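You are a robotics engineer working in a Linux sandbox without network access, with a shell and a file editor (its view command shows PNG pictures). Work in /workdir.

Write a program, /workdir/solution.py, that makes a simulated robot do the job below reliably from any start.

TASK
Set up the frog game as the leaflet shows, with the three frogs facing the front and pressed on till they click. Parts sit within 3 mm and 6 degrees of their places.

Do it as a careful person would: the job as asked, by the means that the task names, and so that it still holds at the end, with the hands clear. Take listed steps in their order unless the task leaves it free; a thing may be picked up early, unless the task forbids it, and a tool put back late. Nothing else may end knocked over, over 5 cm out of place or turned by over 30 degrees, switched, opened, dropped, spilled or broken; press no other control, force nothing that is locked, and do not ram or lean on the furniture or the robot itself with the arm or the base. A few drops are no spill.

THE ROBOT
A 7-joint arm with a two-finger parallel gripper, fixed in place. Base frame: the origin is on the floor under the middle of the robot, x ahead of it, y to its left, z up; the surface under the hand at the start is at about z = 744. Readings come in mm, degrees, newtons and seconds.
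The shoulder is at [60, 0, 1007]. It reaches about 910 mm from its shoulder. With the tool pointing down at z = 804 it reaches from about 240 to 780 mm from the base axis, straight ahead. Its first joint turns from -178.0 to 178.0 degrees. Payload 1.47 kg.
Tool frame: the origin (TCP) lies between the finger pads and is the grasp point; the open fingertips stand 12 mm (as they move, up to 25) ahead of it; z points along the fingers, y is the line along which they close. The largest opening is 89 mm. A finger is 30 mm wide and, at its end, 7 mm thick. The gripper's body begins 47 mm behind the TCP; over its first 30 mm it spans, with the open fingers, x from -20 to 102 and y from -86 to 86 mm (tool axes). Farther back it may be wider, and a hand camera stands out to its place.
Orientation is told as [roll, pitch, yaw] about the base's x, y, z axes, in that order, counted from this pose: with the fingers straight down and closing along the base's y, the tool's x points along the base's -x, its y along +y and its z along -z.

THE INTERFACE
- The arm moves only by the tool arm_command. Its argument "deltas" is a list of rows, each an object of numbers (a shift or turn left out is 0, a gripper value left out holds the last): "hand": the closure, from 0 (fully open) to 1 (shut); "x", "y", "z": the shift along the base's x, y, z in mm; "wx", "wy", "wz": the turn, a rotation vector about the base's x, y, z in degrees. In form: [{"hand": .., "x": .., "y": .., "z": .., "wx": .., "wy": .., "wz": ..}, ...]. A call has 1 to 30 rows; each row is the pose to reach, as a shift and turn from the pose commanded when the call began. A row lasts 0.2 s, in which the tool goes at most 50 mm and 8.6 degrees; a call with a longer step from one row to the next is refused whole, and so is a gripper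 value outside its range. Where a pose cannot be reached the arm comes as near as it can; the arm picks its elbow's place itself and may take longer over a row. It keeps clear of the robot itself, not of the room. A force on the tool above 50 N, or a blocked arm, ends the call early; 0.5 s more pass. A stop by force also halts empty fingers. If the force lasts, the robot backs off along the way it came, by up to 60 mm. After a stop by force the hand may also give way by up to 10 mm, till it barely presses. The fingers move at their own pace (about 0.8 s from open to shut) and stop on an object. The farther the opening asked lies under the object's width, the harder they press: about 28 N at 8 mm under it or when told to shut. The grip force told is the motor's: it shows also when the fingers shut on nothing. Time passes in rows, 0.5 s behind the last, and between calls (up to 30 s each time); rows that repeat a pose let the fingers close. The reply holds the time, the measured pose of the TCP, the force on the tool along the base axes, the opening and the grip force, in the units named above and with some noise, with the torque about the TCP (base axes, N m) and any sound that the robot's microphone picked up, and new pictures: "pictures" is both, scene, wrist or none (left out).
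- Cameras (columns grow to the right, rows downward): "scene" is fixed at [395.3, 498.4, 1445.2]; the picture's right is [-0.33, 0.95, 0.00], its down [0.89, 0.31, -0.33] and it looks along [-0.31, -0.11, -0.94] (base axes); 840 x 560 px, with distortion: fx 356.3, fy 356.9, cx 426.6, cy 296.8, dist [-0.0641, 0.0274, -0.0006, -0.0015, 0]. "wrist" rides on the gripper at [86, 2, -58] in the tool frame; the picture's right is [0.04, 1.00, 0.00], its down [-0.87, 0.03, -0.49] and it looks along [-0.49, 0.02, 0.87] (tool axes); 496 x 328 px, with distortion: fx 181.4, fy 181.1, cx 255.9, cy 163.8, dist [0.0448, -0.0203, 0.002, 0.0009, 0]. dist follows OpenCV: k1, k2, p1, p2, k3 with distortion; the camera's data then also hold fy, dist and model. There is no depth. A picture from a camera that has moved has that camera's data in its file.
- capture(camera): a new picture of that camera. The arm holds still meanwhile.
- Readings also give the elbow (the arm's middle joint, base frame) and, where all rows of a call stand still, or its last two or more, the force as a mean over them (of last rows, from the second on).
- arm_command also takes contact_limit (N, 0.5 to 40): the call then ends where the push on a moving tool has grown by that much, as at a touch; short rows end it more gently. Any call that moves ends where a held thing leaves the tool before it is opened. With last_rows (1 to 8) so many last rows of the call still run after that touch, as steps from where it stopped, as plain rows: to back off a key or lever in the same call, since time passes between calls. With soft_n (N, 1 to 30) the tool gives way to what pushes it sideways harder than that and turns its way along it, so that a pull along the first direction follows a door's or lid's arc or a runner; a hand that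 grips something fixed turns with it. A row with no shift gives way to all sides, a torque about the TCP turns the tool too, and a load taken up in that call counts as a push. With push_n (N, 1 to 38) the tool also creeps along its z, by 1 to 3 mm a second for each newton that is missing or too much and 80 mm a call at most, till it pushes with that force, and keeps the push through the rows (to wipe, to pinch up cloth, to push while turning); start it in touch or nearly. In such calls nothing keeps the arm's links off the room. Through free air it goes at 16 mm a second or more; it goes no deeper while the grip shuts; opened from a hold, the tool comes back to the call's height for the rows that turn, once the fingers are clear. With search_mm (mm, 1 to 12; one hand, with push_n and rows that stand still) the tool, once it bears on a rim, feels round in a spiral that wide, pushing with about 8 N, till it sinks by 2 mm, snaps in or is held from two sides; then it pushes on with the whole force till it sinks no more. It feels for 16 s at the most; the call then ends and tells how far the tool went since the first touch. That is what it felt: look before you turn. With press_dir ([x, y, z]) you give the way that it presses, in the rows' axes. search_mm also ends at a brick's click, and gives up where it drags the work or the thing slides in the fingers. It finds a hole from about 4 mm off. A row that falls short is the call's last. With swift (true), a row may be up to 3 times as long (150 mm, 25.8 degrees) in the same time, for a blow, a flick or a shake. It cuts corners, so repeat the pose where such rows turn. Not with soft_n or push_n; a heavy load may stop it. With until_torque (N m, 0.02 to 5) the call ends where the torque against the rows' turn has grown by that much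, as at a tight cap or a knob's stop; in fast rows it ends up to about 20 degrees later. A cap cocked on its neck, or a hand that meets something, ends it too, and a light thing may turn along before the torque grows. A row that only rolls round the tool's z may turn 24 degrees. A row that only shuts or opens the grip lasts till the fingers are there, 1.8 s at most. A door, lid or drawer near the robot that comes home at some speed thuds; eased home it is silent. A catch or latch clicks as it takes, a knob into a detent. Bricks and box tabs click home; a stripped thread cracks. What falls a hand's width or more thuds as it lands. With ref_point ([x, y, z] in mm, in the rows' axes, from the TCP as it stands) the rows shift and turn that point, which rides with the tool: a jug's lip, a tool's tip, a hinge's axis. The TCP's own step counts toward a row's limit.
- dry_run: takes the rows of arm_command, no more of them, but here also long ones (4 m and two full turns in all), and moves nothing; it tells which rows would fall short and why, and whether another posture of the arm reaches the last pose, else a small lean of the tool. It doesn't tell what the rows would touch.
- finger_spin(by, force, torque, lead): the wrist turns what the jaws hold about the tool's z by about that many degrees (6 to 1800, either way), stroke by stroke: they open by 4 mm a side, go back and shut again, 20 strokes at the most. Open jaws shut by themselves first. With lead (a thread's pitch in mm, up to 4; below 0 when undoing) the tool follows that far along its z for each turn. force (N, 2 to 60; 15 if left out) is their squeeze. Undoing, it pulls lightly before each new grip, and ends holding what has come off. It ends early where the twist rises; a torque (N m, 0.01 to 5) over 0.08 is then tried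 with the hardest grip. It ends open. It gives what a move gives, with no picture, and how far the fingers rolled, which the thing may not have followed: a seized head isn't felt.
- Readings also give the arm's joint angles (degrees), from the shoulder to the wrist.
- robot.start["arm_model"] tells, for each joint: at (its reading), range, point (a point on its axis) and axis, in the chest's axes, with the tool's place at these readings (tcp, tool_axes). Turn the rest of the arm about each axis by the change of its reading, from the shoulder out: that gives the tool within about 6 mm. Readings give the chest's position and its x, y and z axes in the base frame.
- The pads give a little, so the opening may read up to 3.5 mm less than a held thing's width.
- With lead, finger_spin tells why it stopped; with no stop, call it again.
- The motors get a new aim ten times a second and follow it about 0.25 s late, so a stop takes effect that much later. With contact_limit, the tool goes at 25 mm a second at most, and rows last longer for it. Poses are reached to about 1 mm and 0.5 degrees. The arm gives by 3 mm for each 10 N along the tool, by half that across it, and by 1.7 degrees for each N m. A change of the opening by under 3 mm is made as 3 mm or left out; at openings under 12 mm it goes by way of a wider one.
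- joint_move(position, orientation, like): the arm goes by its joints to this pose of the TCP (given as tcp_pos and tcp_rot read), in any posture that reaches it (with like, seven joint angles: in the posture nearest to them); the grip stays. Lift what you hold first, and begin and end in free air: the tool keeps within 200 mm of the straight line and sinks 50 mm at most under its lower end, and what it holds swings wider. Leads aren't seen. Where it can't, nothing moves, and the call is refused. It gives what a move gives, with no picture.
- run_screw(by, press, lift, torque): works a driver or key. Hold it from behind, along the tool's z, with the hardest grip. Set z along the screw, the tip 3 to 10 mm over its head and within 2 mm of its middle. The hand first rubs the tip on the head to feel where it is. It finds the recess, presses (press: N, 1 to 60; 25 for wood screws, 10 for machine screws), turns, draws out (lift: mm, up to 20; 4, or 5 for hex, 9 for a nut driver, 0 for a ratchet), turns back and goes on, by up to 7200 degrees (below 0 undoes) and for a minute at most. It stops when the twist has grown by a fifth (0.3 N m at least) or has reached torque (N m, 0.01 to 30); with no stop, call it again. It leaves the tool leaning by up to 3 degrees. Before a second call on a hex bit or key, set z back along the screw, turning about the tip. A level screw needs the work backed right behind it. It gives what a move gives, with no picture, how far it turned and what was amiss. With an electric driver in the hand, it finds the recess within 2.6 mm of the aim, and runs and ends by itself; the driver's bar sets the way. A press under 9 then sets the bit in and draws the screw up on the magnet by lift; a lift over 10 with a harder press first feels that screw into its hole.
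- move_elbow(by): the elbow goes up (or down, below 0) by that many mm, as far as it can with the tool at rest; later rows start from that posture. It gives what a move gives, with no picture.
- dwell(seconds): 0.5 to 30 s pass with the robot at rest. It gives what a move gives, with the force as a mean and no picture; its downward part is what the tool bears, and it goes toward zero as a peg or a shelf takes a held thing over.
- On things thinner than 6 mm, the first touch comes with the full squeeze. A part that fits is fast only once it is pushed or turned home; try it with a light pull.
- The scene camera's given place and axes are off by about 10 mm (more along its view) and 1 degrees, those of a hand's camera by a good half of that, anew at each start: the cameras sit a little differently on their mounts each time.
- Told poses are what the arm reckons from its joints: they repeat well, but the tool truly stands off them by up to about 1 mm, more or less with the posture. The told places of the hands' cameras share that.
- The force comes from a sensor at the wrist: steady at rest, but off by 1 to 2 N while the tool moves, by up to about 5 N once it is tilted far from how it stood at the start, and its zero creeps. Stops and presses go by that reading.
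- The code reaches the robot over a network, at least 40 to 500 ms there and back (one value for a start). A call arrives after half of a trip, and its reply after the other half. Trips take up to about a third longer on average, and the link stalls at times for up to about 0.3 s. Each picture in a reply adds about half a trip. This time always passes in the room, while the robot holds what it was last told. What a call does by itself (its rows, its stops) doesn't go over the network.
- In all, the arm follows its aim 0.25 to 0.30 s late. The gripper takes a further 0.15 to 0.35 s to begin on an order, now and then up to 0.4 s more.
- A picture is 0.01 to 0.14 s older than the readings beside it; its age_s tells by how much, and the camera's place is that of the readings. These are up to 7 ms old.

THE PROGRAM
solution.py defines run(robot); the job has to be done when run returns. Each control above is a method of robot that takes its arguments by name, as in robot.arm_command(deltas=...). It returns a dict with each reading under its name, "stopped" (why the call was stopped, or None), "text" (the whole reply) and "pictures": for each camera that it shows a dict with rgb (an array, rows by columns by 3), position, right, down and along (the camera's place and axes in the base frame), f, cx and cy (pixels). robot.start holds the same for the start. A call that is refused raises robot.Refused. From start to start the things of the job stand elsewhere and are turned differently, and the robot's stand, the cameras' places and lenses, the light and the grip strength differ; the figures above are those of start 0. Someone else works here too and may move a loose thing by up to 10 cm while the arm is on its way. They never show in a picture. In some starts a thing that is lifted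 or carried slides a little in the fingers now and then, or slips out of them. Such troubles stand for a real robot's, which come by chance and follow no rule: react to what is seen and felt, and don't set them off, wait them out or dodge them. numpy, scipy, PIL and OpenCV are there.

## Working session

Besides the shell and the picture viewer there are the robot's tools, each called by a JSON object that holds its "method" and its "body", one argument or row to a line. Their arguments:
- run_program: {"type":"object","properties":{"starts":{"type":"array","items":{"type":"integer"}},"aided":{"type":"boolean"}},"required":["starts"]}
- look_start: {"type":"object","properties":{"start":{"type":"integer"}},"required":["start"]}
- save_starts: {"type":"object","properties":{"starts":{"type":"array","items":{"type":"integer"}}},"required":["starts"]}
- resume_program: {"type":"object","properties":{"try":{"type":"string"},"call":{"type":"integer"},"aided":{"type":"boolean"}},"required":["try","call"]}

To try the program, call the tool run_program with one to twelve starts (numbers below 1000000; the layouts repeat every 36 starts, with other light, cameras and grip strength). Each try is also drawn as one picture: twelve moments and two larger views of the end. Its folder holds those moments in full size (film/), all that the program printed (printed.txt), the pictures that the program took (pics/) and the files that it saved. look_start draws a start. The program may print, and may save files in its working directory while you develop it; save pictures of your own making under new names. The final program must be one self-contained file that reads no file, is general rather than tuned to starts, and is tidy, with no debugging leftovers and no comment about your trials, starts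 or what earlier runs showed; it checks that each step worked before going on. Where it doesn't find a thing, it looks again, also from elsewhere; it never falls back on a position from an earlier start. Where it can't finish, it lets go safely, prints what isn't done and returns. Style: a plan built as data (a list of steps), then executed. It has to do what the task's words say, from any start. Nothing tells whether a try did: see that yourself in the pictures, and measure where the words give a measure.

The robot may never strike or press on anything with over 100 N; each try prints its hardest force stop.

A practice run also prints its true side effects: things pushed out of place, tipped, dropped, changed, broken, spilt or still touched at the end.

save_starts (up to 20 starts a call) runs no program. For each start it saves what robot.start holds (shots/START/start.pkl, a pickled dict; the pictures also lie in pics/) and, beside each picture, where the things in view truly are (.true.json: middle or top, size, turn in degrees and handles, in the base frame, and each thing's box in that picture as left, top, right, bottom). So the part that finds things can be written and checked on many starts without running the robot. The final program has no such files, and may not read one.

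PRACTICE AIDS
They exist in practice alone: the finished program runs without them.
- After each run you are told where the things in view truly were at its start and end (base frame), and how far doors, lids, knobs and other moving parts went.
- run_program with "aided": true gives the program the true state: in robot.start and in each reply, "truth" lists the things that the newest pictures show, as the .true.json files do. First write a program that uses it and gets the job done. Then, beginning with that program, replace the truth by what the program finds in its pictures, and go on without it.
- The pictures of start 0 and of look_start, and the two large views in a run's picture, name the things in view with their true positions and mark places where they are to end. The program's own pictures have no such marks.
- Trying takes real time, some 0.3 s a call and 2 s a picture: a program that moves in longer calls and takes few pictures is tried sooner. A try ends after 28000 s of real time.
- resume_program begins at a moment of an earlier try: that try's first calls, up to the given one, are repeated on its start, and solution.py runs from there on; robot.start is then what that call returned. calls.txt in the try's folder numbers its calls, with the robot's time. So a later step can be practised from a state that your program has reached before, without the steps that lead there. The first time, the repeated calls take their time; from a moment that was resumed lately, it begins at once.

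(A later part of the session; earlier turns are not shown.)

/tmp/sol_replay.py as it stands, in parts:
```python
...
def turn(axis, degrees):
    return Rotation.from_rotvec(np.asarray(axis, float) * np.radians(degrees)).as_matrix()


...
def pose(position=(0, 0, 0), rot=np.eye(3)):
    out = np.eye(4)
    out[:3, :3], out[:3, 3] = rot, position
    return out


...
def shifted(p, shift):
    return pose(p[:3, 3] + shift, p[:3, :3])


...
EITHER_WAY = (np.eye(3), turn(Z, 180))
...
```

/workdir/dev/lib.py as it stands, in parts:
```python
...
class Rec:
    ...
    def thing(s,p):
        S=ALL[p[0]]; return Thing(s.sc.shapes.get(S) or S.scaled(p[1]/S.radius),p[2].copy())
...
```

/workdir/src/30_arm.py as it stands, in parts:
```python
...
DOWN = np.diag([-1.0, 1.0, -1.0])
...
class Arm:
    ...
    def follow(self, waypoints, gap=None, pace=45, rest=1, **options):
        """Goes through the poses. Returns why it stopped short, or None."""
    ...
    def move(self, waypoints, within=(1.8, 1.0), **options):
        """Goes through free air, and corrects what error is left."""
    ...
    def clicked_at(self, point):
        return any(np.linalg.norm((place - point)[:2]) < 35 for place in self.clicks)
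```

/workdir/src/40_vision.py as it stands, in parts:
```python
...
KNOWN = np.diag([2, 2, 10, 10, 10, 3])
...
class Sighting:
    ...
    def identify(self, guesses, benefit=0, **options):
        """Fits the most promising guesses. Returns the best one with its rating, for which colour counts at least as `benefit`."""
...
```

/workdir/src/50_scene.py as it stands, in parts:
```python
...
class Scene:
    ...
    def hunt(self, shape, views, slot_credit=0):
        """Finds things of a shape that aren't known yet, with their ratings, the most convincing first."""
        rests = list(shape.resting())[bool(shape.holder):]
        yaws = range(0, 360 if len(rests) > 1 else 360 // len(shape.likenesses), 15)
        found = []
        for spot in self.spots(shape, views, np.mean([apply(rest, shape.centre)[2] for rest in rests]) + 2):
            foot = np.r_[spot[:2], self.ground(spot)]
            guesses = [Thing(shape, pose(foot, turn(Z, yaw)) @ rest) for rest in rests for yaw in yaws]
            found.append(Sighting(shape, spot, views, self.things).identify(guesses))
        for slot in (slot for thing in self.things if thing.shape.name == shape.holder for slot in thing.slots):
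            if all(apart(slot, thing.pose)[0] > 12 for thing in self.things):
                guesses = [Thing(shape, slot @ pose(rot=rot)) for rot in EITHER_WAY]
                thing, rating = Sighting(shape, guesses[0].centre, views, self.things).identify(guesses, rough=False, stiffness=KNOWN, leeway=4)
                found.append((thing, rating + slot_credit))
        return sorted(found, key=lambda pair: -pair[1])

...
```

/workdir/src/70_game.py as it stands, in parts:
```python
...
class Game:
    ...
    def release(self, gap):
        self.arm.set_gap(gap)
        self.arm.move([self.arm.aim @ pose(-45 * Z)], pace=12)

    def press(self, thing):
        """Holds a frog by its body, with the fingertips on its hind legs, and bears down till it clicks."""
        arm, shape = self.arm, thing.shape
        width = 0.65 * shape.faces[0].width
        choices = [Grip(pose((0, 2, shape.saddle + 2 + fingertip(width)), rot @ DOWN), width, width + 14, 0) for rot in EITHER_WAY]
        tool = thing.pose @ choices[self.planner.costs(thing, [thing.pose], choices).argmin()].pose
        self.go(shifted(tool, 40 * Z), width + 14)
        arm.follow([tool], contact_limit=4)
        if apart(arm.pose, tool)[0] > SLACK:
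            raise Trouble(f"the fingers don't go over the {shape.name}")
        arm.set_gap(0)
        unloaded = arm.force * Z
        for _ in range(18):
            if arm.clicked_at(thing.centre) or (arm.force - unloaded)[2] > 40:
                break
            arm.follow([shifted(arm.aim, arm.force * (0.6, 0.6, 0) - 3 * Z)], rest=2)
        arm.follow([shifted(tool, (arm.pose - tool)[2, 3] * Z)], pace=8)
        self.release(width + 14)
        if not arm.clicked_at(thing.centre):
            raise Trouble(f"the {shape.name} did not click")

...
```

```bash
cd /workdir && cat build.sh dev/hooks.py dev/wrap.py dev/lib.py dev/ed.py calls.py pm.py; ls runs | tail -20
```

```text
#!/bin/sh
# build.sh [dev]
cd /workdir; cat src/*.py > solution.py
if [ "$1" = dev ]; then { echo "HOOKS=r'''"; cat dev/hooks.py; echo "'''"; cat dev/wrap.py; } >> solution.py; fi
python3 -c "exec(open('solution.py').read())" && wc -l solution.py
MAXT=5; MAXCALLS=650; TR=[]
@hook(Game,'get_bearings')
def _(f,g):
    f(); event('mount',g.scene,mount=g.mount,scale=g.scene.scale); D('base',brief(g.scene.base),'s %.3f'%g.scene.scale,'table %.1f'%g.scene.table,'mount',six(np.eye(4),g.mount))
@hook(Scene,'take_stock')
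def _(f,sc,views):
    event('stock',sc,views,placed=[pack(t) for t in sc.placed.values()]); f(views); D('STOCK',len(views),'views; missing',[s.name for s in sc.missing()],*[brief(t) for t in sc.things if t.shape.colour=='pale' and not t.shape.faces])
@hook(Scene,'hunt')
def _(f,sc,shape,views,*a):
    r=f(shape,views,*a); D('  hunt'+'S'*len(a),' | '.join('%s %.2f %s'%(brief(t),q,terr(t) if len(views)<5 and q>.3 else '') for t,q in r[:1 if a else 2])); return r
@hook(Scene,'refit')
def _(f,sc,thing,views):
    who=traceback.extract_stack()[-3].name
    if who!='take_stock': event(who,sc,views,i=sc.things.index(thing))
    r=f(thing,views); C=pose(thing.shape.centre)
    if who!='take_stock' or r[1]<.3: D('  refit/'+who,thing.shape.name,six(thing.pose@C,r[0].pose@C),'%.2f'%r[1],terr(r[0]))
    return r
@hook(Game,'perform')
def _(f,g,step):
    D('==',step.title)
    try: return f(step)
    except Trouble as e:
        D('TROUBLE',e); TR.append(e)
        if len(TR)>=MAXT: raise Abort()
        raise
@hook(Game,'recover')
def _(f,g,*a):
    try: return f(*a)
    except Trouble as e: D('TROUBLE in recover',e); raise
@hook(Game,'pick')
def _(f,g,thing,tr):
    ln=lambda T:round(np.degrees(np.arccos(min(1,-(T@tr.grip.pose)[2,2]))))
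    D('  pick cost %.1f lean %d>%d axis %s final %s width %.1f gap %.1f'%(tr.cost,ln(tr.source),ln(tr.destination),'xyz'[np.abs(tr.grip.pose[:3,1]).argmax()],tr.final,tr.grip.width,tr.grip.gap))
    try: f(thing,tr)
    finally: D('  held gap',g.arm.gap)
@hook(Sighting,'fit')
def _(f,s,thing,*a,**k):
    r=f(thing,*a,**k)
    who=traceback.extract_stack()[-3].name
    if who in('check_hold','track_base') and not (who=='check_hold' and hasattr(s,'dev')):
        s.dev=1; C=pose(thing.shape.centre); D('  fit/%s'%who,len(s.evidence),six(thing.pose@C,r[0].pose@C),'%.2f'%r[1],terr(thing) if who=='check_hold' else '',terr(r[0]) if who!='check_hold' else '')
    return r
@hook(Game,'let_go')
def _(f,g,place):
    D('  let go: off',six(place,g.arm.pose@g.held.pose),'F',g.arm.force); f(place)
@hook(Game,'look')
def _(f,g):
    if len(_R.log)>MAXCALLS: raise Abort()
    v=f(); v.n=len(_R.log); _R.log[-1][2].update(tool=g.arm.pose,gap=g.arm.gap); return v
@hook(Game,'check_hold')
def _(f,g,view):
    h=pack(g.held); event('hold',g.scene,[view],held=h); r=f(view)
    if not r or apart(h[2],g.held.pose)[0]>0: D('  HOLD',r,six(h[2],g.held.pose),terr(Thing(g.held.shape,view.tool@g.held.pose)))
    return r
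@hook(Planner,'transfer')
def _(f,p,thing,goal,*a):
    if not a: event('transfer',p.scene,i=p.scene.things.index(thing),goal=goal)
    return f(thing,goal,*a)
@hook(Game,'go')
def _(f,g,target,*a):
    try: f(target,*a)
    except NoWay: event('noway',g.scene,target=target,aim=g.arm.aim,joints=g.arm.joints,gap=g.arm.gap,held=g.held and pack(g.held)) if g.scene else 0; D('  NOWAY'); raise
    q=g.planner.kinematics.solve([target])[0][0]
    if np.abs(q-g.arm.joints).max()>55: D('  POSTURE',q.round(),g.arm.joints.round())

# ======== dev wrapper
import pickle,time,traceback,functools
np.set_printoptions(precision=1,suppress=True,linewidth=200)
_F=None; _R=None
def D(*a):
    print('[%d]'%len(_R.log),*a,file=_F,flush=True)
class Abort(Exception): pass
TIMES=Counter()
class Recorder:
    def __init__(s,r): s.r=r; s.start=r.start; s.Refused=r.Refused; s.log=[]; s.truth=[]
    def __getattr__(s,name):
        def call(**kw):
            t=time.time()
            try: rep=getattr(s.r,name)(**kw); TIMES[name]+=time.time()-t; TIMES['n_'+name]+=1
            except s.Refused as e: s.log.append((name,kw,str(e))); D('REFUSED',name,e); raise
            k=dict(rep); k['pictures']={c:{a:b for a,b in p.items() if a!='rgb'} for c,p in rep.get('pictures',{}).items()}
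            s.log.append((name,kw,k))
            if name=='capture': s.truth=rep.get('truth',[])
            if rep.get('stopped') or rep.get('heard') or 'out of reach' in rep['text'] or 'push_n' in kw:
                D('   ','SEARCH' if 'push_n' in kw else kw.get('contact_limit',''),str(rep.get('stopped') or '').split(';')[0].replace('the force on the tool changed by as much as was asked','touch').replace('stopped in ','')[:70],rep.get('heard',''),'OOR' if 'out of reach' in rep['text'] else '',rep.get('the tool went since the first touch',''),'F',rep.get('force'))
            return rep
        return call
KEY={'green frog':'green frog','gold frog':'gold frog','paddle wheel':'wheel','arch':'white arch','gold ring':'gold thr','silver ring':'silver thr','back board':'back board','side board':'side board','arch holder':'arch holder','leaflet':'leaflet','board holder':'board holder','base':'game base'}
def terr(thing):
    P=apply(thing.pose,thing.shape.points); c=[t for t in _R.truth if KEY[thing.shape.name] in t['name'] and 'centre' in t]
    if not c: return ''
    t=min(c,key=lambda t:np.linalg.norm(t['centre']-thing.centre)); R=turn(Z,t['yaw']); Q=P@R; m=R@(Q.min(0)+Q.max(0))/2
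    per=360//len(thing.shape.likenesses); tilt=np.degrees(np.arccos(np.clip(thing.pose[2,2],-1,1)))
    return '<err %s top%.1f y%.1f t%.0f/%d>'%(m[:2]-t['centre'][:2],P[:,2].max()-t['foot_top_z'][1],(heading(thing.pose[:,0])-t['yaw']+per/2)%per-per/2 if tilt<45 and per>20 else 0,tilt,t.get('tilt',0))
def six(a,b):
    d=inverse(a)@b; return np.r_[d[:3,3],rotvec(d[:3,:3])]
def brief(t): return '%s %s yaw%.0f up%s'%(t.shape.name,t.centre.round(),heading(t.pose[:,0]),t.pose[2,:3] if t.pose[2,2]<.98 else '')
def hook(cls,name):
    def deco(f):
        if hasattr(cls,name):
            orig=getattr(cls,name); setattr(cls,name,lambda s,*a,**k:f(functools.partial(orig,s),s,*a,**k))
    return deco
EV=[]
def pack(t): return (t.shape.name,t.shape.radius,t.pose.copy())
def event(kind,sc,views=(),**k): EV.append(dict(kind=kind,n=len(_R.log),views=[v.n for v in views],things=[pack(t) for t in sc.things],**k))
exec(HOOKS)
_run=run
def run(robot,out='dev.txt',save='rec.pkl'):
    global _F,_R
    _F=open(out,'w'); _R=Recorder(robot); t0=time.time()
    try: _run(_R)
    except Abort: D('ABORT')
    except Exception: D(traceback.format_exc()); raise
    finally:
        D('END real %.0fs cpu %.0fs'%(time.time()-t0,time.process_time()),{k:round(v) for k,v in TIMES.items()})
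        if save: pickle.dump(dict(ev=EV,log=_R.log,start={k:v for k,v in robot.start.items() if k!='pictures'}),open(save,'wb'))
import glob,pickle,time,sys
import numpy as np
np.set_printoptions(precision=2,suppress=True,linewidth=190)
from mont import mont
for _f in sorted(glob.glob('/workdir/src/*.py')): exec(compile(open(_f).read(),_f,'exec'))
def logs(only=None):
    for f in sorted(glob.glob('/workdir/runs/01[23]_*/log.pkl')):
        n=int(f.split('start')[1][:3])
        if not only or n in only: yield n,pickle.load(open(f,'rb'))
def draw(view,things,fx=2,crop=None,obst=None,img=None,col=(255,0,255),at=None):
    im=view.rgb[...,::-1] if img is None else img
    im=cv2.resize(np.uint8(np.clip(im,0,255)),None,fx=fx,fy=fx,interpolation=cv2.INTER_CUBIC)
    if im.ndim==2: im=cv2.cvtColor(im,cv2.COLOR_GRAY2BGR)
    for t in things:
        for u,v in view.project(apply(t.pose,outline(view,t,obst,1.)[0])):
            u,v=int(round((u+.5)*fx-.5)),int(round((v+.5)*fx-.5))
            if 0<=u<im.shape[1] and 0<=v<im.shape[0]: im[v,u]=col
    if crop:
        c=(view.project(things[0].centre if at is None else at).clip(0,np.array(view.rgb.shape[1::-1]))*fx).astype(int); r=int(crop*fx); im=cv2.copyMakeBorder(im,r,r,r,r,0)[c[1]:c[1]+2*r,c[0]:c[0]+2*r]
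    return im
def calibrated(only=None):
    C=pickle.load(open('/workdir/dev/cal.pkl','rb'))
    for n,L in logs(only):
        base,s,m=C[n]; vs=[View(l['pic'],l['pose'],l['gap'],m) for l in L['log']]
        for v,l in zip(vs,L['log']): v.tag=l['tag']
        yield n,L,vs,base,s
KEY={'green frog':'green frog','gold frog':'gold frog','paddle wheel':'wheel','arch':'white arch','gold ring':'gold thr','silver ring':'silver thr','back board':'back board','side board':'side board','arch holder':'arch holder','leaflet':'leaflet','board holder':'board holder','base':'game base'}
def err(thing,truth):
    P=apply(thing.pose,thing.shape.points); c=[t for t in truth if KEY[thing.shape.name] in t['name']]
    if not c: return '?'
    t=min(c,key=lambda t:np.linalg.norm(t['centre'][:2]-thing.centre[:2])); R=turn(Z,t['yaw']); Q=P@R; m=R@(Q.min(0)+Q.max(0))/2
    per=360//len(thing.shape.likenesses); tilt=np.degrees(np.arccos(np.clip(thing.pose[2,2],-1,1)))
    return 'd%.1f y%.0f t%.0f/%d'%(np.linalg.norm(m[:2]-t['centre'][:2]),(heading(thing.pose[:,0])-t['yaw']+per/2)%per-per/2 if tilt<45 and per>20 else 0,tilt,t.get('tilt',0))
from dev.files import *
ALL={s.name:s for s in [st.shape for st in PLAN]+[BASE,LEAFLET,ARCH_HOLDER,BOARD_HOLDER]}
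class Rec:
    def __init__(s,name):
        s.d=rundir(name); s.F=files(s.d); R=pickle.load(open(s.d+'/rec.pkl','rb')); s.ev,s.log,s.start=R['ev'],R['log'],R['start']
        m=s.of('mount')[0]; s.mount,s.scale=m['mount'],m['scale']; e=s.of('stock')[0]; s.cache={}; s.sc=None
        s.sc=Scene(e['things'][0][2],s.scale,[s.view(n) for n in e['views']]); s.P=Planner(s.start); s.P.scene=s.sc; s.P.floor=s.sc.table
    def of(s,kind,n=None): return [e for e in s.ev if e['kind']==kind and n in (None,e['n'])]
    def view(s,n):
        if n not in s.cache:
            r=s.log[n-1][2]; v=s.cache[n]=View(dict(r['pictures']['wrist'],rgb=cv2.imread(s.F[n])[...,::-1]),r['tool'],r['gap'],s.mount); v.n=n; v.truth=r.get('truth')
            if s.sc: s.sc.study(v)
        return s.cache[n]
    def thing(s,p):
        S=ALL[p[0]]; return Thing(s.sc.shapes.get(S) or S.scaled(p[1]/S.radius),p[2].copy())
    def at(s,e):
        s.sc.things=[s.thing(p) for p in e['things']]; s.sc.base=s.sc.things[0]; s.sc.placed={}
        for st in PLAN:
            if e['kind']!='follow_up': s.sc.claim(st)
        return s.sc,[s.view(n) for n in e['views']]
def sub(p,*pairs):
    p='/workdir/'+p; s=open(p).read()
    for a,b in pairs:
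        assert s.count(a)==1,(p,a,s.count(a)); s=s.replace(a,b)
    open(p,'w').write(s)
import pickle,sys
from dev.files import *
L=pickle.load(open(rundir(sys.argv[1])+'/rec.pkl','rb'))['log']
for n in range(int(sys.argv[2]),int(sys.argv[3])+1):
    k,kw,r=L[n-1]
    if k!='capture': d=kw['deltas'][-1]; print(n,len(kw['deltas']),[round(d[a],1) for a in 'xyz'],*r['tcp_pos'],'|',*r['tcp_rot'],'|',*r['force'],'|',*r['ft_torque'],'|',r['finger_gap'],r['gripper_force'],r.get('heard',''))
import sys
from mont import mont
from dev.files import *
F=files(rundir(sys.argv[1])); N=[max(c for c in F if c<=int(a)) for a in sys.argv[2:]]
mont([F[n] for n in N],min(3,len(N)),1,labels=N)
011_start74
012_start108
012_start109
012_start110
013_start111
013_start113
013_start114
013_start116
013_start120
013_start122
013_start126
013_start129
013_start130
013_start135
013_start138
013_start142
014_start138
015_start138
016_start109
016_start138
```

View /workdir/start0/pics/000_scene.png

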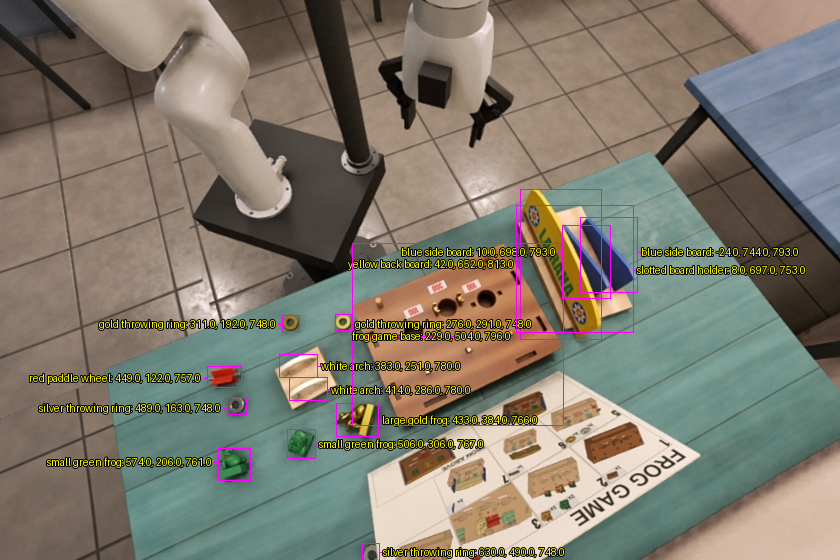

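```bash
cd /workdir && nproc && python3 - <<'E'
from dev.ed import sub
sub('src/70_game.py',
("""        self.arm.move([self.arm.aim @ pose(-45 * Z)], pace=12)""","""        self.arm.follow([self.arm.aim @ pose(-45 * Z)], pace=12)"""),
("""rot @ DOWN), width, width + 14, 0) for rot in EITHER_WAY]""","""turn(Z, yaw) @ DOWN), width, width + 14, 0) for yaw in (90, -90)]"""),
("""            if arm.clicked_at(thing.centre) or (arm.force - unloaded)[2] > 40:
                break
            arm.follow([shifted(arm.aim, arm.force * (0.6, 0.6, 0) - 3 * Z)], rest=2)
""","""            if arm.clicked_at(thing.centre) or (arm.force - unloaded)[2] > 38:
                break
            if arm.follow([shifted(arm.aim, arm.force * (0.6, 0.6, 0) - 3 * Z)], rest=2):
                break
"""))
sub('src/50_scene.py',
("identify(guesses, rough=False, stiffness=KNOWN, leeway=4)","identify(guesses, 0.5, rough=False, stiffness=KNOWN, leeway=4)"))
E
./build.sh dev
```

```text
2
1511 solution.py
```

{"method": "run_program", "body": {
  "starts": [138,110,122,113],
  "aided": true
}}

```text
start 138: the program ran to its end; ended at 982 s after 422 calls; force stops 0; side effects: none; picture: runs/017_start138/film.png
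truly, at the start (base frame, mm): yellow back board middle [115.0, 687.0, 808.0], turned -145.0 degrees; blue side board middle [85.0, 733.0, 789.0], turned 35.0 degrees; blue side board middle [54.0, 778.0, 789.0], turned 35.0 degrees; red paddle wheel middle [288.0, 336.0, 754.0], turned -178.0 degrees; white arch middle [586.0, 177.0, 776.0], turned 132.0 degrees; white arch middle [620.0, 208.0, 776.0], turned 132.0 degrees; gold throwing ring middle [470.0, 347.0, 746.0], turned -118.0 degrees; gold throwing ring middle [621.0, 537.0, 746.0], turned 164.0 degrees; silver throwing ring middle [532.0, 164.0, 746.0], turned -105.0 degrees; silver throwing ring middle [585.0, 324.0, 746.0], turned 167.0 degrees; large gold frog middle [658.0, 382.0, 770.0], turned -59.0 degrees; small green frog middle [585.0, 415.0, 764.0], turned -19.0 degrees; small green frog middle [696.0, 321.0, 764.0], turned 44.0 degrees; arch holder middle [603.0, 192.0, 750.0], turned -48.0 degrees
truly, at the end (base frame, mm): yellow back board middle [352.0, 609.0, 855.0], turned 176.0 degrees; blue side board middle [209.0, 533.0, 836.0], turned 86.0 degrees; blue side board middle [485.0, 514.0, 836.0], turned 86.0 degrees; red paddle wheel middle [344.0, 475.0, 832.0], turned 176.0 degrees; white arch middle [273.0, 494.0, 823.0], turned 176.0 degrees; white arch middle [415.0, 484.0, 823.0], turned 176.0 degrees; gold throwing ring middle [234.0, 431.0, 812.0], turned 0.0 degrees; gold throwing ring middle [235.0, 432.0, 821.0], turned 134.0 degrees; silver throwing ring middle [446.0, 415.0, 821.0], turned -104.0 degrees; silver throwing ring middle [445.0, 417.0, 812.0], turned -170.0 degrees; large gold frog middle [349.0, 556.0, 837.0], turned -4.0 degrees; small green frog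 middle [427.0, 555.0, 830.0], turned -4.0 degrees; small green frog middle [272.0, 566.0, 830.0], turned -4.0 degrees; frog game base middle [346.0, 512.0, 791.0], turned -4.0 degrees; leaflet middle [589.0, 754.0, 879.0], turned -37.0 degrees; arch holder middle [603.0, 192.0, 750.0], turned -48.0 degrees
upper silver ring on the right post: it slipped out of the fingers
upper silver ring on the right post: it slipped out of the fingers
The game is set up.

start 110: the program ran to its end; ended at 884 s after 385 calls; force stops 0; side effects: none; picture: runs/017_start110/film.png
truly, at the start (base frame, mm): yellow back board middle [130.0, 623.0, 799.0], turned -133.0 degrees; blue side board middle [92.0, 660.0, 781.0], turned 47.0 degrees; blue side board middle [52.0, 697.0, 781.0], turned 47.0 degrees; red paddle wheel middle [415.0, 489.0, 747.0], turned -13.0 degrees; white arch middle [397.0, 96.0, 768.0], turned 153.0 degrees; white arch middle [417.0, 136.0, 768.0], turned 153.0 degrees; gold throwing ring middle [459.0, 246.0, 738.0], turned -52.0 degrees; gold throwing ring middle [542.0, 168.0, 738.0], turned -89.0 degrees; silver throwing ring middle [455.0, 172.0, 738.0], turned -84.0 degrees; silver throwing ring middle [495.0, 52.0, 738.0], turned 24.0 degrees; large gold frog middle [492.0, 339.0, 763.0], turned -54.0 degrees; small green frog middle [643.0, 287.0, 756.0], turned -47.0 degrees; small green frog middle [603.0, -13.0, 750.0], turned 12.0 degrees; frog game base middle [275.0, 421.0, 783.0], turned -51.0 degrees; leaflet middle [529.0, 608.0, 874.0], turned -45.0 degrees; slotted board holder middle [91.0, 659.0, 743.0], turned -43.0 degrees
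truly, at the end (base frame, mm): yellow back board middle [349.0, 481.0, 846.0], turned -50.0 degrees; blue side board middle [92.0, 660.0, 781.0], turned 47.0 degrees; blue side board middle [198.0, 533.0, 827.0], turned 39.0 degrees; red paddle wheel middle [247.0, 398.0, 823.0], turned -50.0 degrees; white arch middle [213.0, 460.0, 815.0], turned -50.0 degrees; white arch middle [302.0, 353.0, 815.0], turned -50.0 degrees; gold throwing ring middle [142.0, 447.0, 813.0], turned -25.0 degrees; gold throwing ring middle [142.0, 447.0, 803.0], turned -30.0 degrees; silver throwing ring middle [274.0, 286.0, 813.0], turned -88.0 degrees; silver throwing ring middle [274.0, 286.0, 803.0], turned 65.0 degrees; large gold frog middle [308.0, 449.0, 828.0], turned -51.0 degrees; small green frog middle [263.0, 510.0, 821.0], turned -52.0 degrees; small green frog middle [360.0, 392.0, 821.0], turned -51.0 degrees; slotted board holder middle [91.0, 659.0, 743.0], turned -43.0 degrees; frog game base middle [275.0, 421.0, 783.0], turned -51.0 degrees
side board on the right: the fingers can't get at the side board
side board on the right: the fingers can't get at the side board
side board on the right: the fingers can't get at the side board
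side board on the right: the fingers can't get at the side board

start 122: the program ran to its end; ended at 789 s after 374 calls; force stops 0; side effects: none; picture: runs/017_start122/film.png
truly, at the start (base frame, mm): yellow back board middle [125.0, 703.0, 806.0], turned -128.0 degrees; blue side board middle [81.0, 739.0, 787.0], turned 52.0 degrees; blue side board middle [37.0, 774.0, 787.0], turned 52.0 degrees; red paddle wheel middle [192.0, 283.0, 752.0], turned -78.0 degrees; white arch middle [524.0, 135.0, 774.0], turned 150.0 degrees; white arch middle [548.0, 176.0, 774.0], turned 150.0 degrees; gold throwing ring middle [389.0, 107.0, 743.0], turned -82.0 degrees; gold throwing ring middle [633.0, 422.0, 743.0], turned 29.0 degrees; silver throwing ring middle [313.0, 206.0, 743.0], turned 39.0 degrees; silver throwing ring middle [431.0, 516.0, 743.0], turned 10.0 degrees; large gold frog middle [554.0, 379.0, 768.0], turned 128.0 degrees; small green frog middle [432.0, 298.0, 761.0], turned -170.0 degrees; small green frog middle [621.0, 257.0, 761.0], turned -24.0 degrees; arch holder middle [536.0, 155.0, 748.0], turned -30.0 degrees; frog game base middle [265.0, 441.0, 789.0], turned -46.0 degrees
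truly, at the end (base frame, mm): yellow back board middle [336.0, 509.0, 855.0], turned -46.0 degrees; blue side board middle [175.0, 551.0, 835.0], turned 44.0 degrees; blue side board middle [37.0, 774.0, 787.0], turned 52.0 degrees; red paddle wheel middle [237.0, 415.0, 831.0], turned 134.0 degrees; white arch middle [197.0, 477.0, 822.0], turned -46.0 degrees; white arch middle [298.0, 371.0, 822.0], turned -46.0 degrees; gold throwing ring middle [123.0, 456.0, 820.0], turned -9.0 degrees; silver throwing ring middle [274.0, 299.0, 820.0], turned 143.0 degrees; silver throwing ring middle [274.0, 300.0, 811.0], turned 70.0 degrees; large gold frog middle [298.0, 472.0, 836.0], turned -46.0 degrees; small green frog middle [246.0, 532.0, 829.0], turned -47.0 degrees; slotted board holder middle [80.0, 738.0, 748.0], turned -38.0 degrees; frog game base middle [265.0, 441.0, 789.0], turned -46.0 degrees; leaflet middle [527.0, 682.0, 862.0], turned -41.0 degrees
lower silver ring on the right post: the fingers did not get hold of the silver ring
side board on the right: the fingers can't get at the side board
side board on the right: the fingers can't get at the side board
side board on the right: the fingers can't get at the side board

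start 113: the program crashed; ended at 22 s after 8 calls; force stops 0; side effects: none; picture: runs/017_start113/film.png
truly, at the start (base frame, mm): yellow back board middle [219.0, 572.0, 798.0], turned -166.0 degrees; blue side board middle [208.0, 626.0, 779.0], turned 13.0 degrees; blue side board middle [195.0, 680.0, 779.0], turned 14.0 degrees; red paddle wheel middle [564.0, 480.0, 744.0], turned 122.0 degrees; white arch middle [494.0, 109.0, 766.0], turned 105.0 degrees; white arch middle [538.0, 121.0, 766.0], turned 105.0 degrees; gold throwing ring middle [550.0, 28.0, 736.0], turned 90.0 degrees; gold throwing ring middle [374.0, 236.0, 736.0], turned -144.0 degrees; silver throwing ring middle [895.0, 155.0, 736.0], turned -96.0 degrees; silver throwing ring middle [396.0, 194.0, 736.0], turned 22.0 degrees; large gold frog middle [631.0, 226.0, 753.0], turned -113.0 degrees; small green frog middle [674.0, 171.0, 754.0], turned -60.0 degrees; small green frog middle [747.0, 87.0, 747.0], turned -157.0 degrees; frog game base middle [439.0, 406.0, 782.0], turned -51.0 degrees; arch holder middle [516.0, 115.0, 740.0], turned -75.0 degrees
truly, at the end (base frame, mm): yellow back board middle [219.0, 572.0, 798.0], turned -166.0 degrees; blue side board middle [208.0, 626.0, 779.0], turned 13.0 degrees; blue side board middle [195.0, 680.0, 779.0], turned 14.0 degrees; red paddle wheel middle [564.0, 480.0, 744.0], turned 122.0 degrees; white arch middle [494.0, 109.0, 766.0], turned 105.0 degrees; white arch middle [538.0, 121.0, 766.0], turned 105.0 degrees; gold throwing ring middle [550.0, 28.0, 736.0], turned 90.0 degrees; gold throwing ring middle [374.0, 236.0, 736.0], turned -144.0 degrees; silver throwing ring middle [396.0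, 194.0, 736.0], turned 22.0 degrees; large gold frog middle [631.0, 226.0, 753.0], turned -113.0 degrees; small green frog middle [674.0, 171.0, 754.0], turned -60.0 degrees; small green frog middle [747.0, 87.0, 747.0], turned -157.0 degrees; frog game base middle [439.0, 406.0, 782.0], turned -51.0 degrees; leaflet middle [632.0, 659.0, 862.0], turned -46.0 degrees; arch holder middle [516.0, 115.0, 740.0], turned -75.0 degrees; slotted board holder middle [206.0, 626.0, 740.0], turned -76.0 degrees
Traceback (most recent call last):
  File "solution.py", line 1506, in run
    try: _run(_R)
         ~~~~^^^^
  File "solution.py", line 1391, in run
    game.get_bearings()
    ~~~~~~~~~~~~~~~~~^^
  File "solution.py", line 1496, in <lambda>
    orig=getattr(cls,name); setattr(cls,name,lambda s,*a,**k:f(functools.partial(orig,s),s,*a,**k))
                                                             ~^^^^^^^^^^^^^^^^^^^^^^^^^^^^^^^^^^^^
  File "<string>", line 5, in _
  File "solution.py", line 1160, in get_bearings
    self.go(tool @ pose(-distance * GAZE))
    ~~~~~~~^^^^^^^^^^^^^^^^^^^^^^^^^^^^^^^
  File "solution.py", line 1496, in <lambda>
    orig=getattr(cls,name); setattr(cls,name,lambda s,*a,**k:f(functools.partial(orig,s),s,*a,**k))
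                                                             ~^^^^^^^^^^^^^^^^^^^^^^^^^^^^^^^^^^^^
  File "<string>", line 62, in _
  File "solution.py", line 1129, in go
    self.arm.move([target], contact_limit=7)
    ~~~~~~~~~~~~~^^^^^^^^^^^^^^^^^^^^^^^^^^^
  File "solution.py", line 438, in move
    raise Trouble(f"the hand was held up ({stop or 'by a force'})")
<run_path>.Trouble: the hand was held up (out of reach)
```

```bash
cd /workdir; grep -v huntS runs/017_start138/dev.txt | cut -c1-150
```

```text
[7]   NOWAY
[34] STOCK 16 views; missing [] leaflet [547. 696. 777.] yaw-37 up[ 0.  -0.6  0.8] board holder [ 83. 732. 750.] yaw35 up arch holder [603. 192. 750.]
[34] base base [346. 513. 807.] yaw-4 up s 0.948 table 740.2 mount [ 3.3 -3.9 -2.7 -0.6 -0.5 -0.1]
[34] == green frog on the left
[38]   refit/follow_up green frog [ 0.   0.3  0.1 -0.   0.   0.1] 0.70 <err [-0.2  0.2] top-0.7 y0.6 t0/0>
[38]   pick cost 3.0 lean 0>0 axis x final True width 32.8 gap 46.8
[42]   refit/pick green frog [ 0.1 -0.6  0.  -0.   0.  -0.1] 0.81 <err [ 0.3 -0.3] top-0.7 y0.5 t0/0>
[45]   held gap 32.9
[47]   fit/check_hold 1 [ 0.4 -1.   0.9 -0.3 -0.  -0. ] 0.75 <err [-0.4  0.3] top-0.2 y0.4 t0/0> 
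[47]   fit/track_base 1 [ 0.1 -0.3  0.1 -0.  -0.   0.1] 0.98  <err [ 0.3 -0.5] top-34.2 y0.4 t0/0>
[49]     3.5 row 8: touch    F [-0.2, -0.1, 0.8]
[49]   let go: off [ 0.   0.7  1.2  0.1 -0.1  0.1] F [-0.2 -0.1  0.8]
[54]   fit/track_base 2 [ 0.2 -0.   0.1 -0.  -0.   0. ] 0.97  <err [ 0.4 -0.2] top-34.2 y0.3 t0/0>
[54]   refit/follow_up green frog [ 0.3 -1.   0.4 -0.1  0.   0.1] 0.75 <err [ 1.  -1.2] top-1.2 y0.4 t0/0>
[63]       snap   F [0.4, 1.8, 19.2]
[66] == green frog on the right
[70]   refit/follow_up green frog [-0.1 -0.2  0.1 -0.  -0.  -0.1] 0.81 <err [ 0.4 -0.9] top-0.7 y-0.2 t0/0>
[70]   pick cost 4.5 lean 0>0 axis x final True width 32.8 gap 39.8
[73]   refit/pick green frog [-0.1 -0.5  0.  -0.   0.   0.1] 0.87 <err [ 0.1 -1.4] top-0.6 y-0.1 t0/0>
[76]   held gap 32.9
[78]   fit/check_hold 1 [ 0.4 -0.1  0.4  0.   0.   0. ] 0.75 <err [-0.3 -0.2] top-0.3 y0.3 t0/0> 
[78]   fit/track_base 1 [-0.1 -0.   0.1 -0.   0.  -0. ] 0.98  <err [ 0.1 -0.2] top-34.2 y0.2 t0/0>
[83]     3.5 row 6: touch    F [-0.4, -0.4, -0.7]
[84]     SEARCH row 3: it sank and bears again, or is held from two sides   [-0.8, -1.4, 0.2] F [0.1, -0.6, 1.8]
[84]   let go: off [-0.  -1.1  1.7  0.7 -0.4 -0.3] F [ 0.1 -0.6  1.8]
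[89]   fit/track_base 2 [-0.1 -0.8  0.  -0.   0.  -0.2] 0.98  <err [0.1 0. ] top-34.4 y0.1 t0/0>
[89]   refit/follow_up green frog [-0.1 -1.   0.2  0.  -0.  -0.1] 0.66 <err [ 0.7 -0.3] top-1.3 y0.2 t0/0>
[99]       snap   F [-1.2, -0.7, 21.9]
[102] == gold frog in the middle
[106]   refit/follow_up gold frog [-0.   0.2  0.1 -0.  -0.   0.2] 0.67 <err [ 0.3 -0.6] top-0.6 y-0.3 t0/0>
[106]   pick cost 2.9 lean 0>0 axis x final True width 45.5 gap 59.5
[109]   refit/pick gold frog [ 0.1 -0.7  0.2  0.   0.  -0.1] 0.77 <err [-0.3 -1.1] top-0.4 y-0.4 t0/0>
[113]   held gap 45.6
[116]   fit/check_hold 1 [ 0.3 -0.3  0.5  0.6 -0.  -0. ] 0.72 <err [0.3 0.1] top0.2 y-0.0 t0/0> 
[116]   fit/track_base 1 [ 0.1 -1.   0.2  0.   0.  -0.2] 0.99  <err [ 0.2 -0.1] top-34.3 y0.1 t0/0>
[121]     3.5 row 7: touch    F [-0.1, -0.3, -0.7]
[121]   let go: off [ 0.1  0.4  1.8  0.2 -0.  -0.3] F [-0.1 -0.3 -0.7]
[126]   fit/track_base 2 [-0.  -0.7  0.2 -0.  -0.  -0.2] 0.99  <err [0.1 0.2] top-34.2 y0.1 t0/0>
[126]   refit/follow_up gold frog [ 0.2 -0.7  0.1  0.   0.   0.3] 0.44 <err [ 0.1 -0.4] top-2.0 y0.5 t0/0>
[126]   hunt gold frog [349. 558. 828.] yaw-4 up 0.50 <err [ 0.2 -0.3] top-0.8 y0.4 t0/0>
[138]       snap   F [0.1, 0.2, 26.2]
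[141] == paddle wheel in its cradle
[146]   refit/follow_up paddle wheel [ 0.2  0.4  0.2  0.   0.  -0. ] 0.85 <err [-0.5 -0.7] top-0.9 y-0.3 t0/0>
[146]   pick cost 3.0 lean 0>0 axis y final True width 26.3 gap 33.3
[149]   refit/pick paddle wheel [ 0.1  0.1  0.  -0.  -0.  -0. ] 0.89 <err [-0.6 -0.8] top-0.9 y-0.3 t0/0>
[152]   held gap 26.4
[155]   fit/check_hold 1 [ 0.4  0.1  0.4  0.  -1.1 -0. ] 0.79 <err [-0.9  0.1] top-1.4 y-0.4 t0/0> 
[155]   fit/track_base 1 [-0.3 -0.8  0.  -0.   0.  -0.2] 0.97  <err [-0.2  0. ] top-34.4 y0.0 t0/0>
[158]     3.5 row 10: touch    F [-0.2, -0.2, 0.3]
[158]   let go: off [ 0.2  0.3 -0.9  0.2 -0.  -0.2] F [-0.2 -0.2  0.3]
[163]   fit/track_base 2 [-0.4 -0.8  0.  -0.   0.  -0.2] 1.00  <err [-0.2  0.1] top-34.3 y0.1 t0/0>
[163]   refit/follow_up paddle wheel [-0.3  0.4  0.   0.  -0.  -0.2] 0.85 <err [-0.1 -0.4] top-0.1 y0.1 t0/0>
[163] == arch on the left
[167]   refit/follow_up arch [-0.3  0.2  0.  -0.   0.  -0.1] 0.88 <err [ 0.2 -0.3] top0.0 y-0.3 t0/0>
[167]   pick cost 1.7 lean 0>0 axis y final True width 7.6 gap 21.6
[169]   refit/pick arch [ 0.6 -0.2  0.  -0.  -0.  -0.1] 0.93 <err [-0.1  0.3] top0.0 y-0.4 t0/0>
[172]   held gap 7.7
[175]   fit/check_hold 1 [ 0.3  0.4 -0.8  0.   0.2 -0. ] 0.96 <err [-0.5 -0.1] top0.1 y0.0 t0/0> 
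[175]   fit/track_base 1 [-0.5 -1.1  0.   0.   0.  -0.2] 0.99  <err [-0.4 -0.2] top-34.3 y0.0 t0/0>
[180]     3.5 row 10: touch    F [-0.2, -0.1, 0.8]
[180]   let go: off [ 0.   0.2  0.1 -0.2  0.2 -0.3] F [-0.2 -0.1  0.8]
[185]   fit/track_base 2 [-0.3 -1.1  0.1 -0.   0.  -0.1] 0.99  <err [-0.2 -0.3] top-34.3 y0.1 t0/0>
[185]   refit/follow_up arch [ 0.5  0.9  0.   0.   0.  -0.5] 0.77 <err [ 0.2 -1. ] top-0.5 y-0.2 t0/0>
[185] == arch on the right
[189]   refit/follow_up arch [ 0.2  0.8 -0.   0.   0.   0.1] 0.83 <err [-0.6 -0.2] top-0.0 y-0.4 t0/0>
[189]   pick cost 1.6 lean 0>0 axis y final True width 7.6 gap 21.6
[191]   refit/pick arch [ 0.6 -0.4  0.  -0.  -0.   0. ] 0.89 <err [-0.6  0.5] top-0.0 y-0.4 t0/0>
[194]   held gap 7.7
[197]   fit/check_hold 1 [-0.5 -0.4 -0.4  0.  -0.1  0. ] 0.97 <err [-0.1 -0.4] top-0.5 y-0.5 t0/0> 
[197]   fit/track_base 1 [-0.6 -0.9  0.   0.  -0.  -0.3] 0.98  <err [-0.5  0. ] top-34.4 y0.0 t0/0>
[202]     3.5 row 6: touch    F [-0.4, -0.1, 0.7]
[203]     SEARCH row 3: it sank and bears again, or is held from two sides   [-0.5, -0.6, -11.3] F [-0.1, 0.1, 0.9]
[203]   let go: off [-0.8 -0.4 -0.3 -0.1  0.1  0. ] F [-0.1  0.1  0.9]
[208]   fit/track_base 2 [-0.5 -0.9  0.1  0.  -0.  -0.2] 0.97  <err [-0.4  0. ] top-34.3 y0.1 t0/0>
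[208]   refit/follow_up arch [-0.7 -1.   0.1 -0.   0.  -0.1] 0.88 <err [-0.2 -0.4] top-0.5 y0.2 t0/0>
[208] == lower gold ring on the left post
[212]   refit/follow_up gold ring [-0.4 -0.1  0.1  0.   0.  -0. ] 0.82 <err [ 0.2 -0.7] top-0.7 y0.0 t0/0>
[212]   pick cost 3.0 lean 0>0 axis y final True width 29.4 gap 43.4
[215]   refit/pick gold ring [ 0.   0.1  0.   0.   0.  -0. ] 0.89 <err [ 0.2 -0.6] top-0.7 y0.0 t0/0>
[218]   held gap 29.3
[220]   fit/check_hold 1 [ 0.9  0.2 -1.4 -0.   0.1 -0. ] 0.69 <err [ 0.7 -0.4] top2.3 y0.0 t0/0> 
[220]   fit/track_base 1 [-0.1 -1.1  0.  -0.   0.  -0.2] 0.99  <err [ 0.  -0.3] top-34.4 y0.1 t0/0>
[225]     3.5 row 18: touch    F [-0.2, 0.0, 0.7]
[225]   let go: off [0.2 0.  3.1 0.1 0.3 0. ] F [-0.2  0.   0.7]
[230]   fit/track_base 2 [-0.2 -0.7  0.1 -0.   0.  -0.2] 0.99  <err [-0.1  0.1] top-34.2 y0.1 t0/0>
[230]   refit/follow_up gold ring [ 0.1 -0.  -0.  -0.  -0.   0.1] 0.56 <err [ 0.5 -0. ] top-1.2 y0.0 t0/0>
[230] == upper gold ring on the left post
[234]   refit/follow_up gold ring [-0.1  0.4 -0.   0.  -0.   0. ] 0.89 <err [0.6 0.1] top-0.7 y0.0 t0/0>
[234]   pick cost 4.8 lean 15>15 axis y final True width 29.4 gap 43.4
[237]   refit/pick gold ring [-0.1 -0.4  0.  -0.   0.  -0. ] 0.77 <err [ 0.4 -0.4] top-0.6 y0.0 t0/0>
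[240]   held gap 28.8
[243]   fit/check_hold 1 [ 0.1  0.4 -0.1 -0.  -0.4 -0. ] 0.75 <err [-1.2 -0.8] top-1.0 y0.0 t0/0> 
[243]   fit/track_base 1 [-0.3 -0.8 -0.  -0.  -0.  -0.1] 1.00  <err [-0.1  0.1] top-34.4 y0.1 t0/0>
[248]     3.5 row 6: touch    F [-0.7, -0.2, 0.6]
[249]     SEARCH row 3: it sank and bears again, or is held from two sides   [0.1, -0.3, -21.1] F [-0.3, 0.4, 0.2]
[249]   let go: off [ 0.2 -0.4 -0.3  0.1  0.2 -0.1] F [-0.3  0.4  0.2]
[254]   fit/track_base 2 [-0.2 -0.7  0.  -0.  -0.  -0.1] 0.99  <err [-0.1  0.2] top-34.3 y0.1 t0/0>
[254]   refit/follow_up gold ring [-0.4  0.  -0.  -0.  -0.  -0. ] 0.64 <err [-0.2  0. ] top-0.8 y0.0 t0/0>
[254] == lower silver ring on the right post
[259]   refit/follow_up silver ring [-0.1  0.1  0.1  0.  -0.  -0. ] 0.93 <err [-0.2 -0.4] top-0.5 y0.0 t0/0>
[259]   pick cost 2.7 lean 0>0 axis y final True width 29.4 gap 43.4
[262]   refit/pick silver ring [ 0.1 -0.3 -0.  -0.   0.   0. ] 0.91 <err [-0.  -0.6] top-0.5 y0.0 t0/0>
[265]   held gap 30.0
[267]   fit/check_hold 1 [ 1.   0.2  0.6 -0.  -0.4 -0. ] 0.72 <err [0.4 0.3] top-1.4 y0.0 t0/0> 
[267]   fit/track_base 1 [-0.5 -0.8  0.  -0.   0.  -0.2] 0.97  <err [-0.4  0.1] top-34.3 y0.0 t0/0>
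[271]     3.5 row 20: touch    F [0.0, 0.0, 0.2]
[271]   let go: off [-0.2 -0.1 -0.2  0.2 -0.  -0.2] F [0.  0.  0.2]
[276]   fit/track_base 2 [-0.4 -0.8  0.  -0.   0.  -0.2] 0.97  <err [-0.2  0. ] top-34.3 y0.1 t0/0>
[276]   refit/follow_up silver ring [ 0.4  0.4 -0.   0.  -0.   0.1] 0.58 <err [ 0.2 -0.5] top-1.3 y0.0 t0/0>
[276] == upper silver ring on the right post
[280]   refit/follow_up silver ring [-0.3 -0.3  0.  -0.  -0.   0. ] 0.95 <err [-0.2 -0.6] top-0.7 y0.0 t0/0>
[280]   pick cost 2.8 lean 0>0 axis y final True width 29.4 gap 43.4
[283]   refit/pick silver ring [-0.2 -0.   0.  -0.   0.   0. ] 0.86 <err [-0.4 -0.6] top-0.7 y0.0 t0/0>
[286]   held gap 28.8
[287]      row 4: the held thing left the tool    F [-0.5, 0.1, 0.3]
[287] TROUBLE it slipped out of the fingers
[287]   let go: off [ 0.3 -0.2 99.5  0.   0.   0. ] F [-0.5  0.1  0.3]
[293]   refit/follow_up silver ring [-0.6  0.4  0.  -0.  -0.  -0. ] 0.14 <err [-1.3 -1. ] top9.8 y0.0 t0/0>
[293]   hunt silver ring [532. 163. 745.] yaw-1 up 0.89 <err [-0.2 -0.5] top-0.3 y0.0 t0/0> | silver ring [288. 269. 745.] yaw0 up 0.20 
[293] == upper silver ring on the right post
[297]   refit/follow_up silver ring [-0.  -0.1  0.   0.   0.  -0. ] 0.91 <err [-0.3 -0.6] top-0.3 y0.0 t0/0>
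[297]   pick cost 2.8 lean 0>0 axis y final True width 29.4 gap 43.4
[300]   refit/pick silver ring [ 0.5  0.  -0.  -0.   0.   0. ] 0.84 <err [ 0.2 -0.6] top-0.3 y0.0 t0/0>
[303]     9 row 2: the held thing left the tool    F [-0.5, -0.3, 0.4]
[303]   held gap 17.5
[303] TROUBLE it slipped out of the fingers
[303]   let go: off [-0.   0.  10.1  0.   0.   0. ] F [-0.5 -0.3  0.4]
[309]   refit/follow_up silver ring [-1.  -1.9  0.   0.  -0.  -0. ] 0.12 <err [-1.7 -1.3] top9.7 y0.0 t0/0>
[309]   hunt silver ring [534. 163. 745.] yaw2 up 0.90 <err [-0.   0.2] top-0.6 y0.0 t0/0> | silver ring [862. 219. 745.] yaw0 up 0.27 
[309] == upper silver ring on the right post
[313]   refit/follow_up silver ring [-0.2  0.   0.   0.  -0.   0. ] 0.96 <err [-0.2  0.2] top-0.5 y0.0 t0/0>
[313]   pick cost 2.8 lean 0>0 axis y final True width 29.4 gap 43.4
[316]   refit/pick silver ring [ 0.  -0.6  0.  -0.   0.   0. ] 0.89 <err [-0.1 -0.4] top-0.5 y0.0 t0/0>
[319]   held gap 29.3
[321]   fit/check_hold 1 [-0.3 -0.4 -0.1  0.   0.7  0. ] 0.70 <err [-0.2  0.2] top-0.8 y0.0 t0/0> 
[321]   fit/track_base 1 [-0.2 -0.9  0.  -0.   0.  -0.2] 0.97  <err [-0.1 -0. ] top-34.3 y0.0 t0/0>
[324]     3.5 row 6: touch    F [-0.4, -0.3, 0.2]
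[325]     SEARCH row 3: it sank and bears again, or is held from two sides   [-0.2, -1.9, -1.1] F [-0.3, -0.3, 0.8]
[325]   let go: off [-1.2 -1.  -1.4  0.1 -1.3 -0.9] F [-0.3 -0.3  0.8]
[330]   fit/track_base 2 [-0.5 -1.   0.  -0.   0.  -0.2] 0.97  <err [-0.3 -0.1] top-34.3 y0.0 t0/0>
[330]   refit/follow_up silver ring [-2.  -1.3 -0.   0.   0.   0.1] 0.47 <err [-0.4 -0.3] top-0.8 y0.0 t0/0>
[330] == back board
[334]   refit/follow_up back board [ 0.4 -0.3 -0.1 -0.2  0.1 -0. ] 0.82 <err [0.3 0.1] top-0.7 y-0.4 t0/0>
[334]   pick cost 1.7 lean 0>0 axis y final True width 7.6 gap 21.6
[337]   refit/pick back board [ 0.  -0.1 -0.   0.3 -0.   0. ] 0.98 <err [0.4 0. ] top-0.7 y-0.4 t0/0>
[340]   held gap 7.7
[342]   fit/check_hold 1 [-0.1 -1.1 -2.   0.1  0.6 -0. ] 1.00 <err [-0.7  0.2] top5.8 y0.4 t0/0> 
[342]   HOLD True [-0.6 -0.9 -2.   0.1  0.6 -0. ] <err [-0.8 -0.8] top3.8 y0.4 t1/0>
[342]   fit/track_base 1 [-0.5 -1.1  0.  -0.   0.  -0.1] 0.94  <err [-0.3 -0.2] top-34.4 y0.1 t0/0>
[347]     3.5 row 4: touch    F [-1.0, -1.3, -0.9]
[348]     SEARCH    [-0.5, 3.0, -0.8] F [-8.4, -8.7, 8.8]
[352]   fit/check_hold 1 [-0.3  0.3 -3.  -0.   1.8  0.1] 1.00 <err [ 0.5 -1. ] top6.0 y0.3 t0/1> 
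[352]   HOLD True [-1.9  0.3 -3.  -0.   1.8  0.1] <err [ 0.2 -0.7] top3.3 y0.3 t2/1>
[352]   fit/track_base 1 [-0.5 -1.1  0.  -0.   0.  -0.2] 0.96  <err [-0.4 -0.3] top-34.4 y0.1 t0/0>
[355]     3.5 row 3: touch    F [-0.7, -0.5, -0.2]
[356]     SEARCH    [-0.3, -0.4, -0.9] F [-1.1, -2.8, 6.8]
[360]   fit/check_hold 1 [-0.1 -0.2 -1.   0.1  0.4 -0. ] 1.00 <err [-0.3 -0.8] top4.6 y0.5 t0/0> 
[360]   fit/track_base 1 [-0.5 -1.4  0.  -0.   0.  -0.2] 0.94  <err [-0.4 -0.5] top-34.4 y0.0 t0/0>
[365]     3.5 row 4: touch    F [-0.6, -0.8, -0.9]
[366]     SEARCH    [-0.3, 3.5, -0.9] F [-4.5, -7.6, 8.5]
[366]   let go: off [ 0.1  1.1  4.4 -1.3 -0.4 -2.4] F [-4.5 -7.6  8.5]
[367]        OOR  F [-0.7, 0.0, 0.2]
[372]   fit/track_base 2 [-0.2 -0.9  0.1 -0.  -0.  -0.2] 0.97  <err [-0.1  0. ] top-34.3 y0.1 t0/0>
[372]   refit/follow_up back board [ 0.  -1.1  0.1  0.3  0.  -0.2] 0.84 <err [ 0.5 -0.8] top-0.3 y0.0 t0/0>
[372] == side board on the left
[376]   refit/follow_up side board [ 0.8 -0.5  0.  -0.1  0.   0. ] 0.53 <err [ 0.5 -0.5] top-0.8 y-0.3 t0/0>
[376]   pick cost 4.9 lean 15>15 axis y final True width 7.6 gap 21.6
[379]   refit/pick side board [-0.1  0.4 -0.   0.2  0.1 -0. ] 0.69 <err [ 0.1 -0.2] top-0.9 y-0.3 t0/0>
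[383]   held gap 7.7
[386]   fit/check_hold 1 [-0.7 -0.1 -1.1  0.1 -0.4  0.1] 1.00 <err [0.8 0.3] top-0.3 y-0.0 t0/0> 
[386]   fit/track_base 1 [ 0.1 -0.9 -0.   0.  -0.  -0. ] 0.96  <err [ 0.2 -0.1] top-34.4 y0.2 t0/0>
[391]     3.5 row 5: touch    F [-0.5, 1.0, 0.1]
[392]     SEARCH row 3: it sank and bears again, or is held from two sides   [-0.2, 0.6, -0.3] F [-0.8, -1.0, 3.0]
[392]   let go: off [ 2.1  0.1 -0.6 -0.1  0.2 -0.1] F [-0.8 -1.   3. ]
[396]   POSTURE [  82.   11.    0.  107.  -17.   57. -104.] [ 26.  24.  65. 105. -40.  66. -89.]
[397]   fit/track_base 2 [-0.1 -0.8  0.  -0.   0.  -0.2] 0.94  <err [0.  0.1] top-34.4 y0.0 t0/0>
[397]   refit/follow_up side board [ 1.8  0.1  0.2  0.2  0.1 -0.1] 0.86 <err [-0.3  0.1] top-0.2 y0.2 t0/0>
[397] == side board on the right
[401]   refit/follow_up side board [ 0.8 -0.4  0.  -0.1  0.  -0.2] 0.59 <err [0.4 0.1] top-0.7 y-0.5 t0/0>
[401]   pick cost 5.2 lean 30>30 axis y final True width 7.6 gap 21.6
[405]   refit/pick side board [-0.2 -0.6  0.  -0.1  0.  -0.1] 0.63 <err [ 0.6 -0.5] top-0.7 y-0.6 t0/0>
[408]   held gap 7.7
[411]   fit/check_hold 1 [-0.2  0.  -0.1  0.  -0.  -0. ] 0.90 <err [0.2 0.2] top-1.0 y0.2 t0/0> 
[411]   fit/track_base 1 [-0.3 -0.9  0.  -0.   0.  -0.2] 0.96  <err [-0.2  0. ] top-34.4 y0.1 t0/0>
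[416]     3.5 row 11: touch    F [-1.1, 0.2, 0.8]
[416]   let go: off [ 0.5  0.4 -0.5  0.2 -0.2 -0.2] F [-1.1  0.2  0.8]
[422]   fit/track_base 2 [-0.4 -0.5  0.  -0.  -0.  -0.2] 0.92  <err [-0.2  0.4] top-34.4 y0.0 t0/0>
[422]   refit/follow_up side board [0.5 0.1 0.3 0.4 0.1 0. ] 0.83 <err [-0.2 -0.2] top-0.1 y0.3 t0/0>
[422] END real 1433s cpu 55s {'arm_command': 1304, 'n_arm_command': 316, 'capture': 75, 'n_capture': 106}
```

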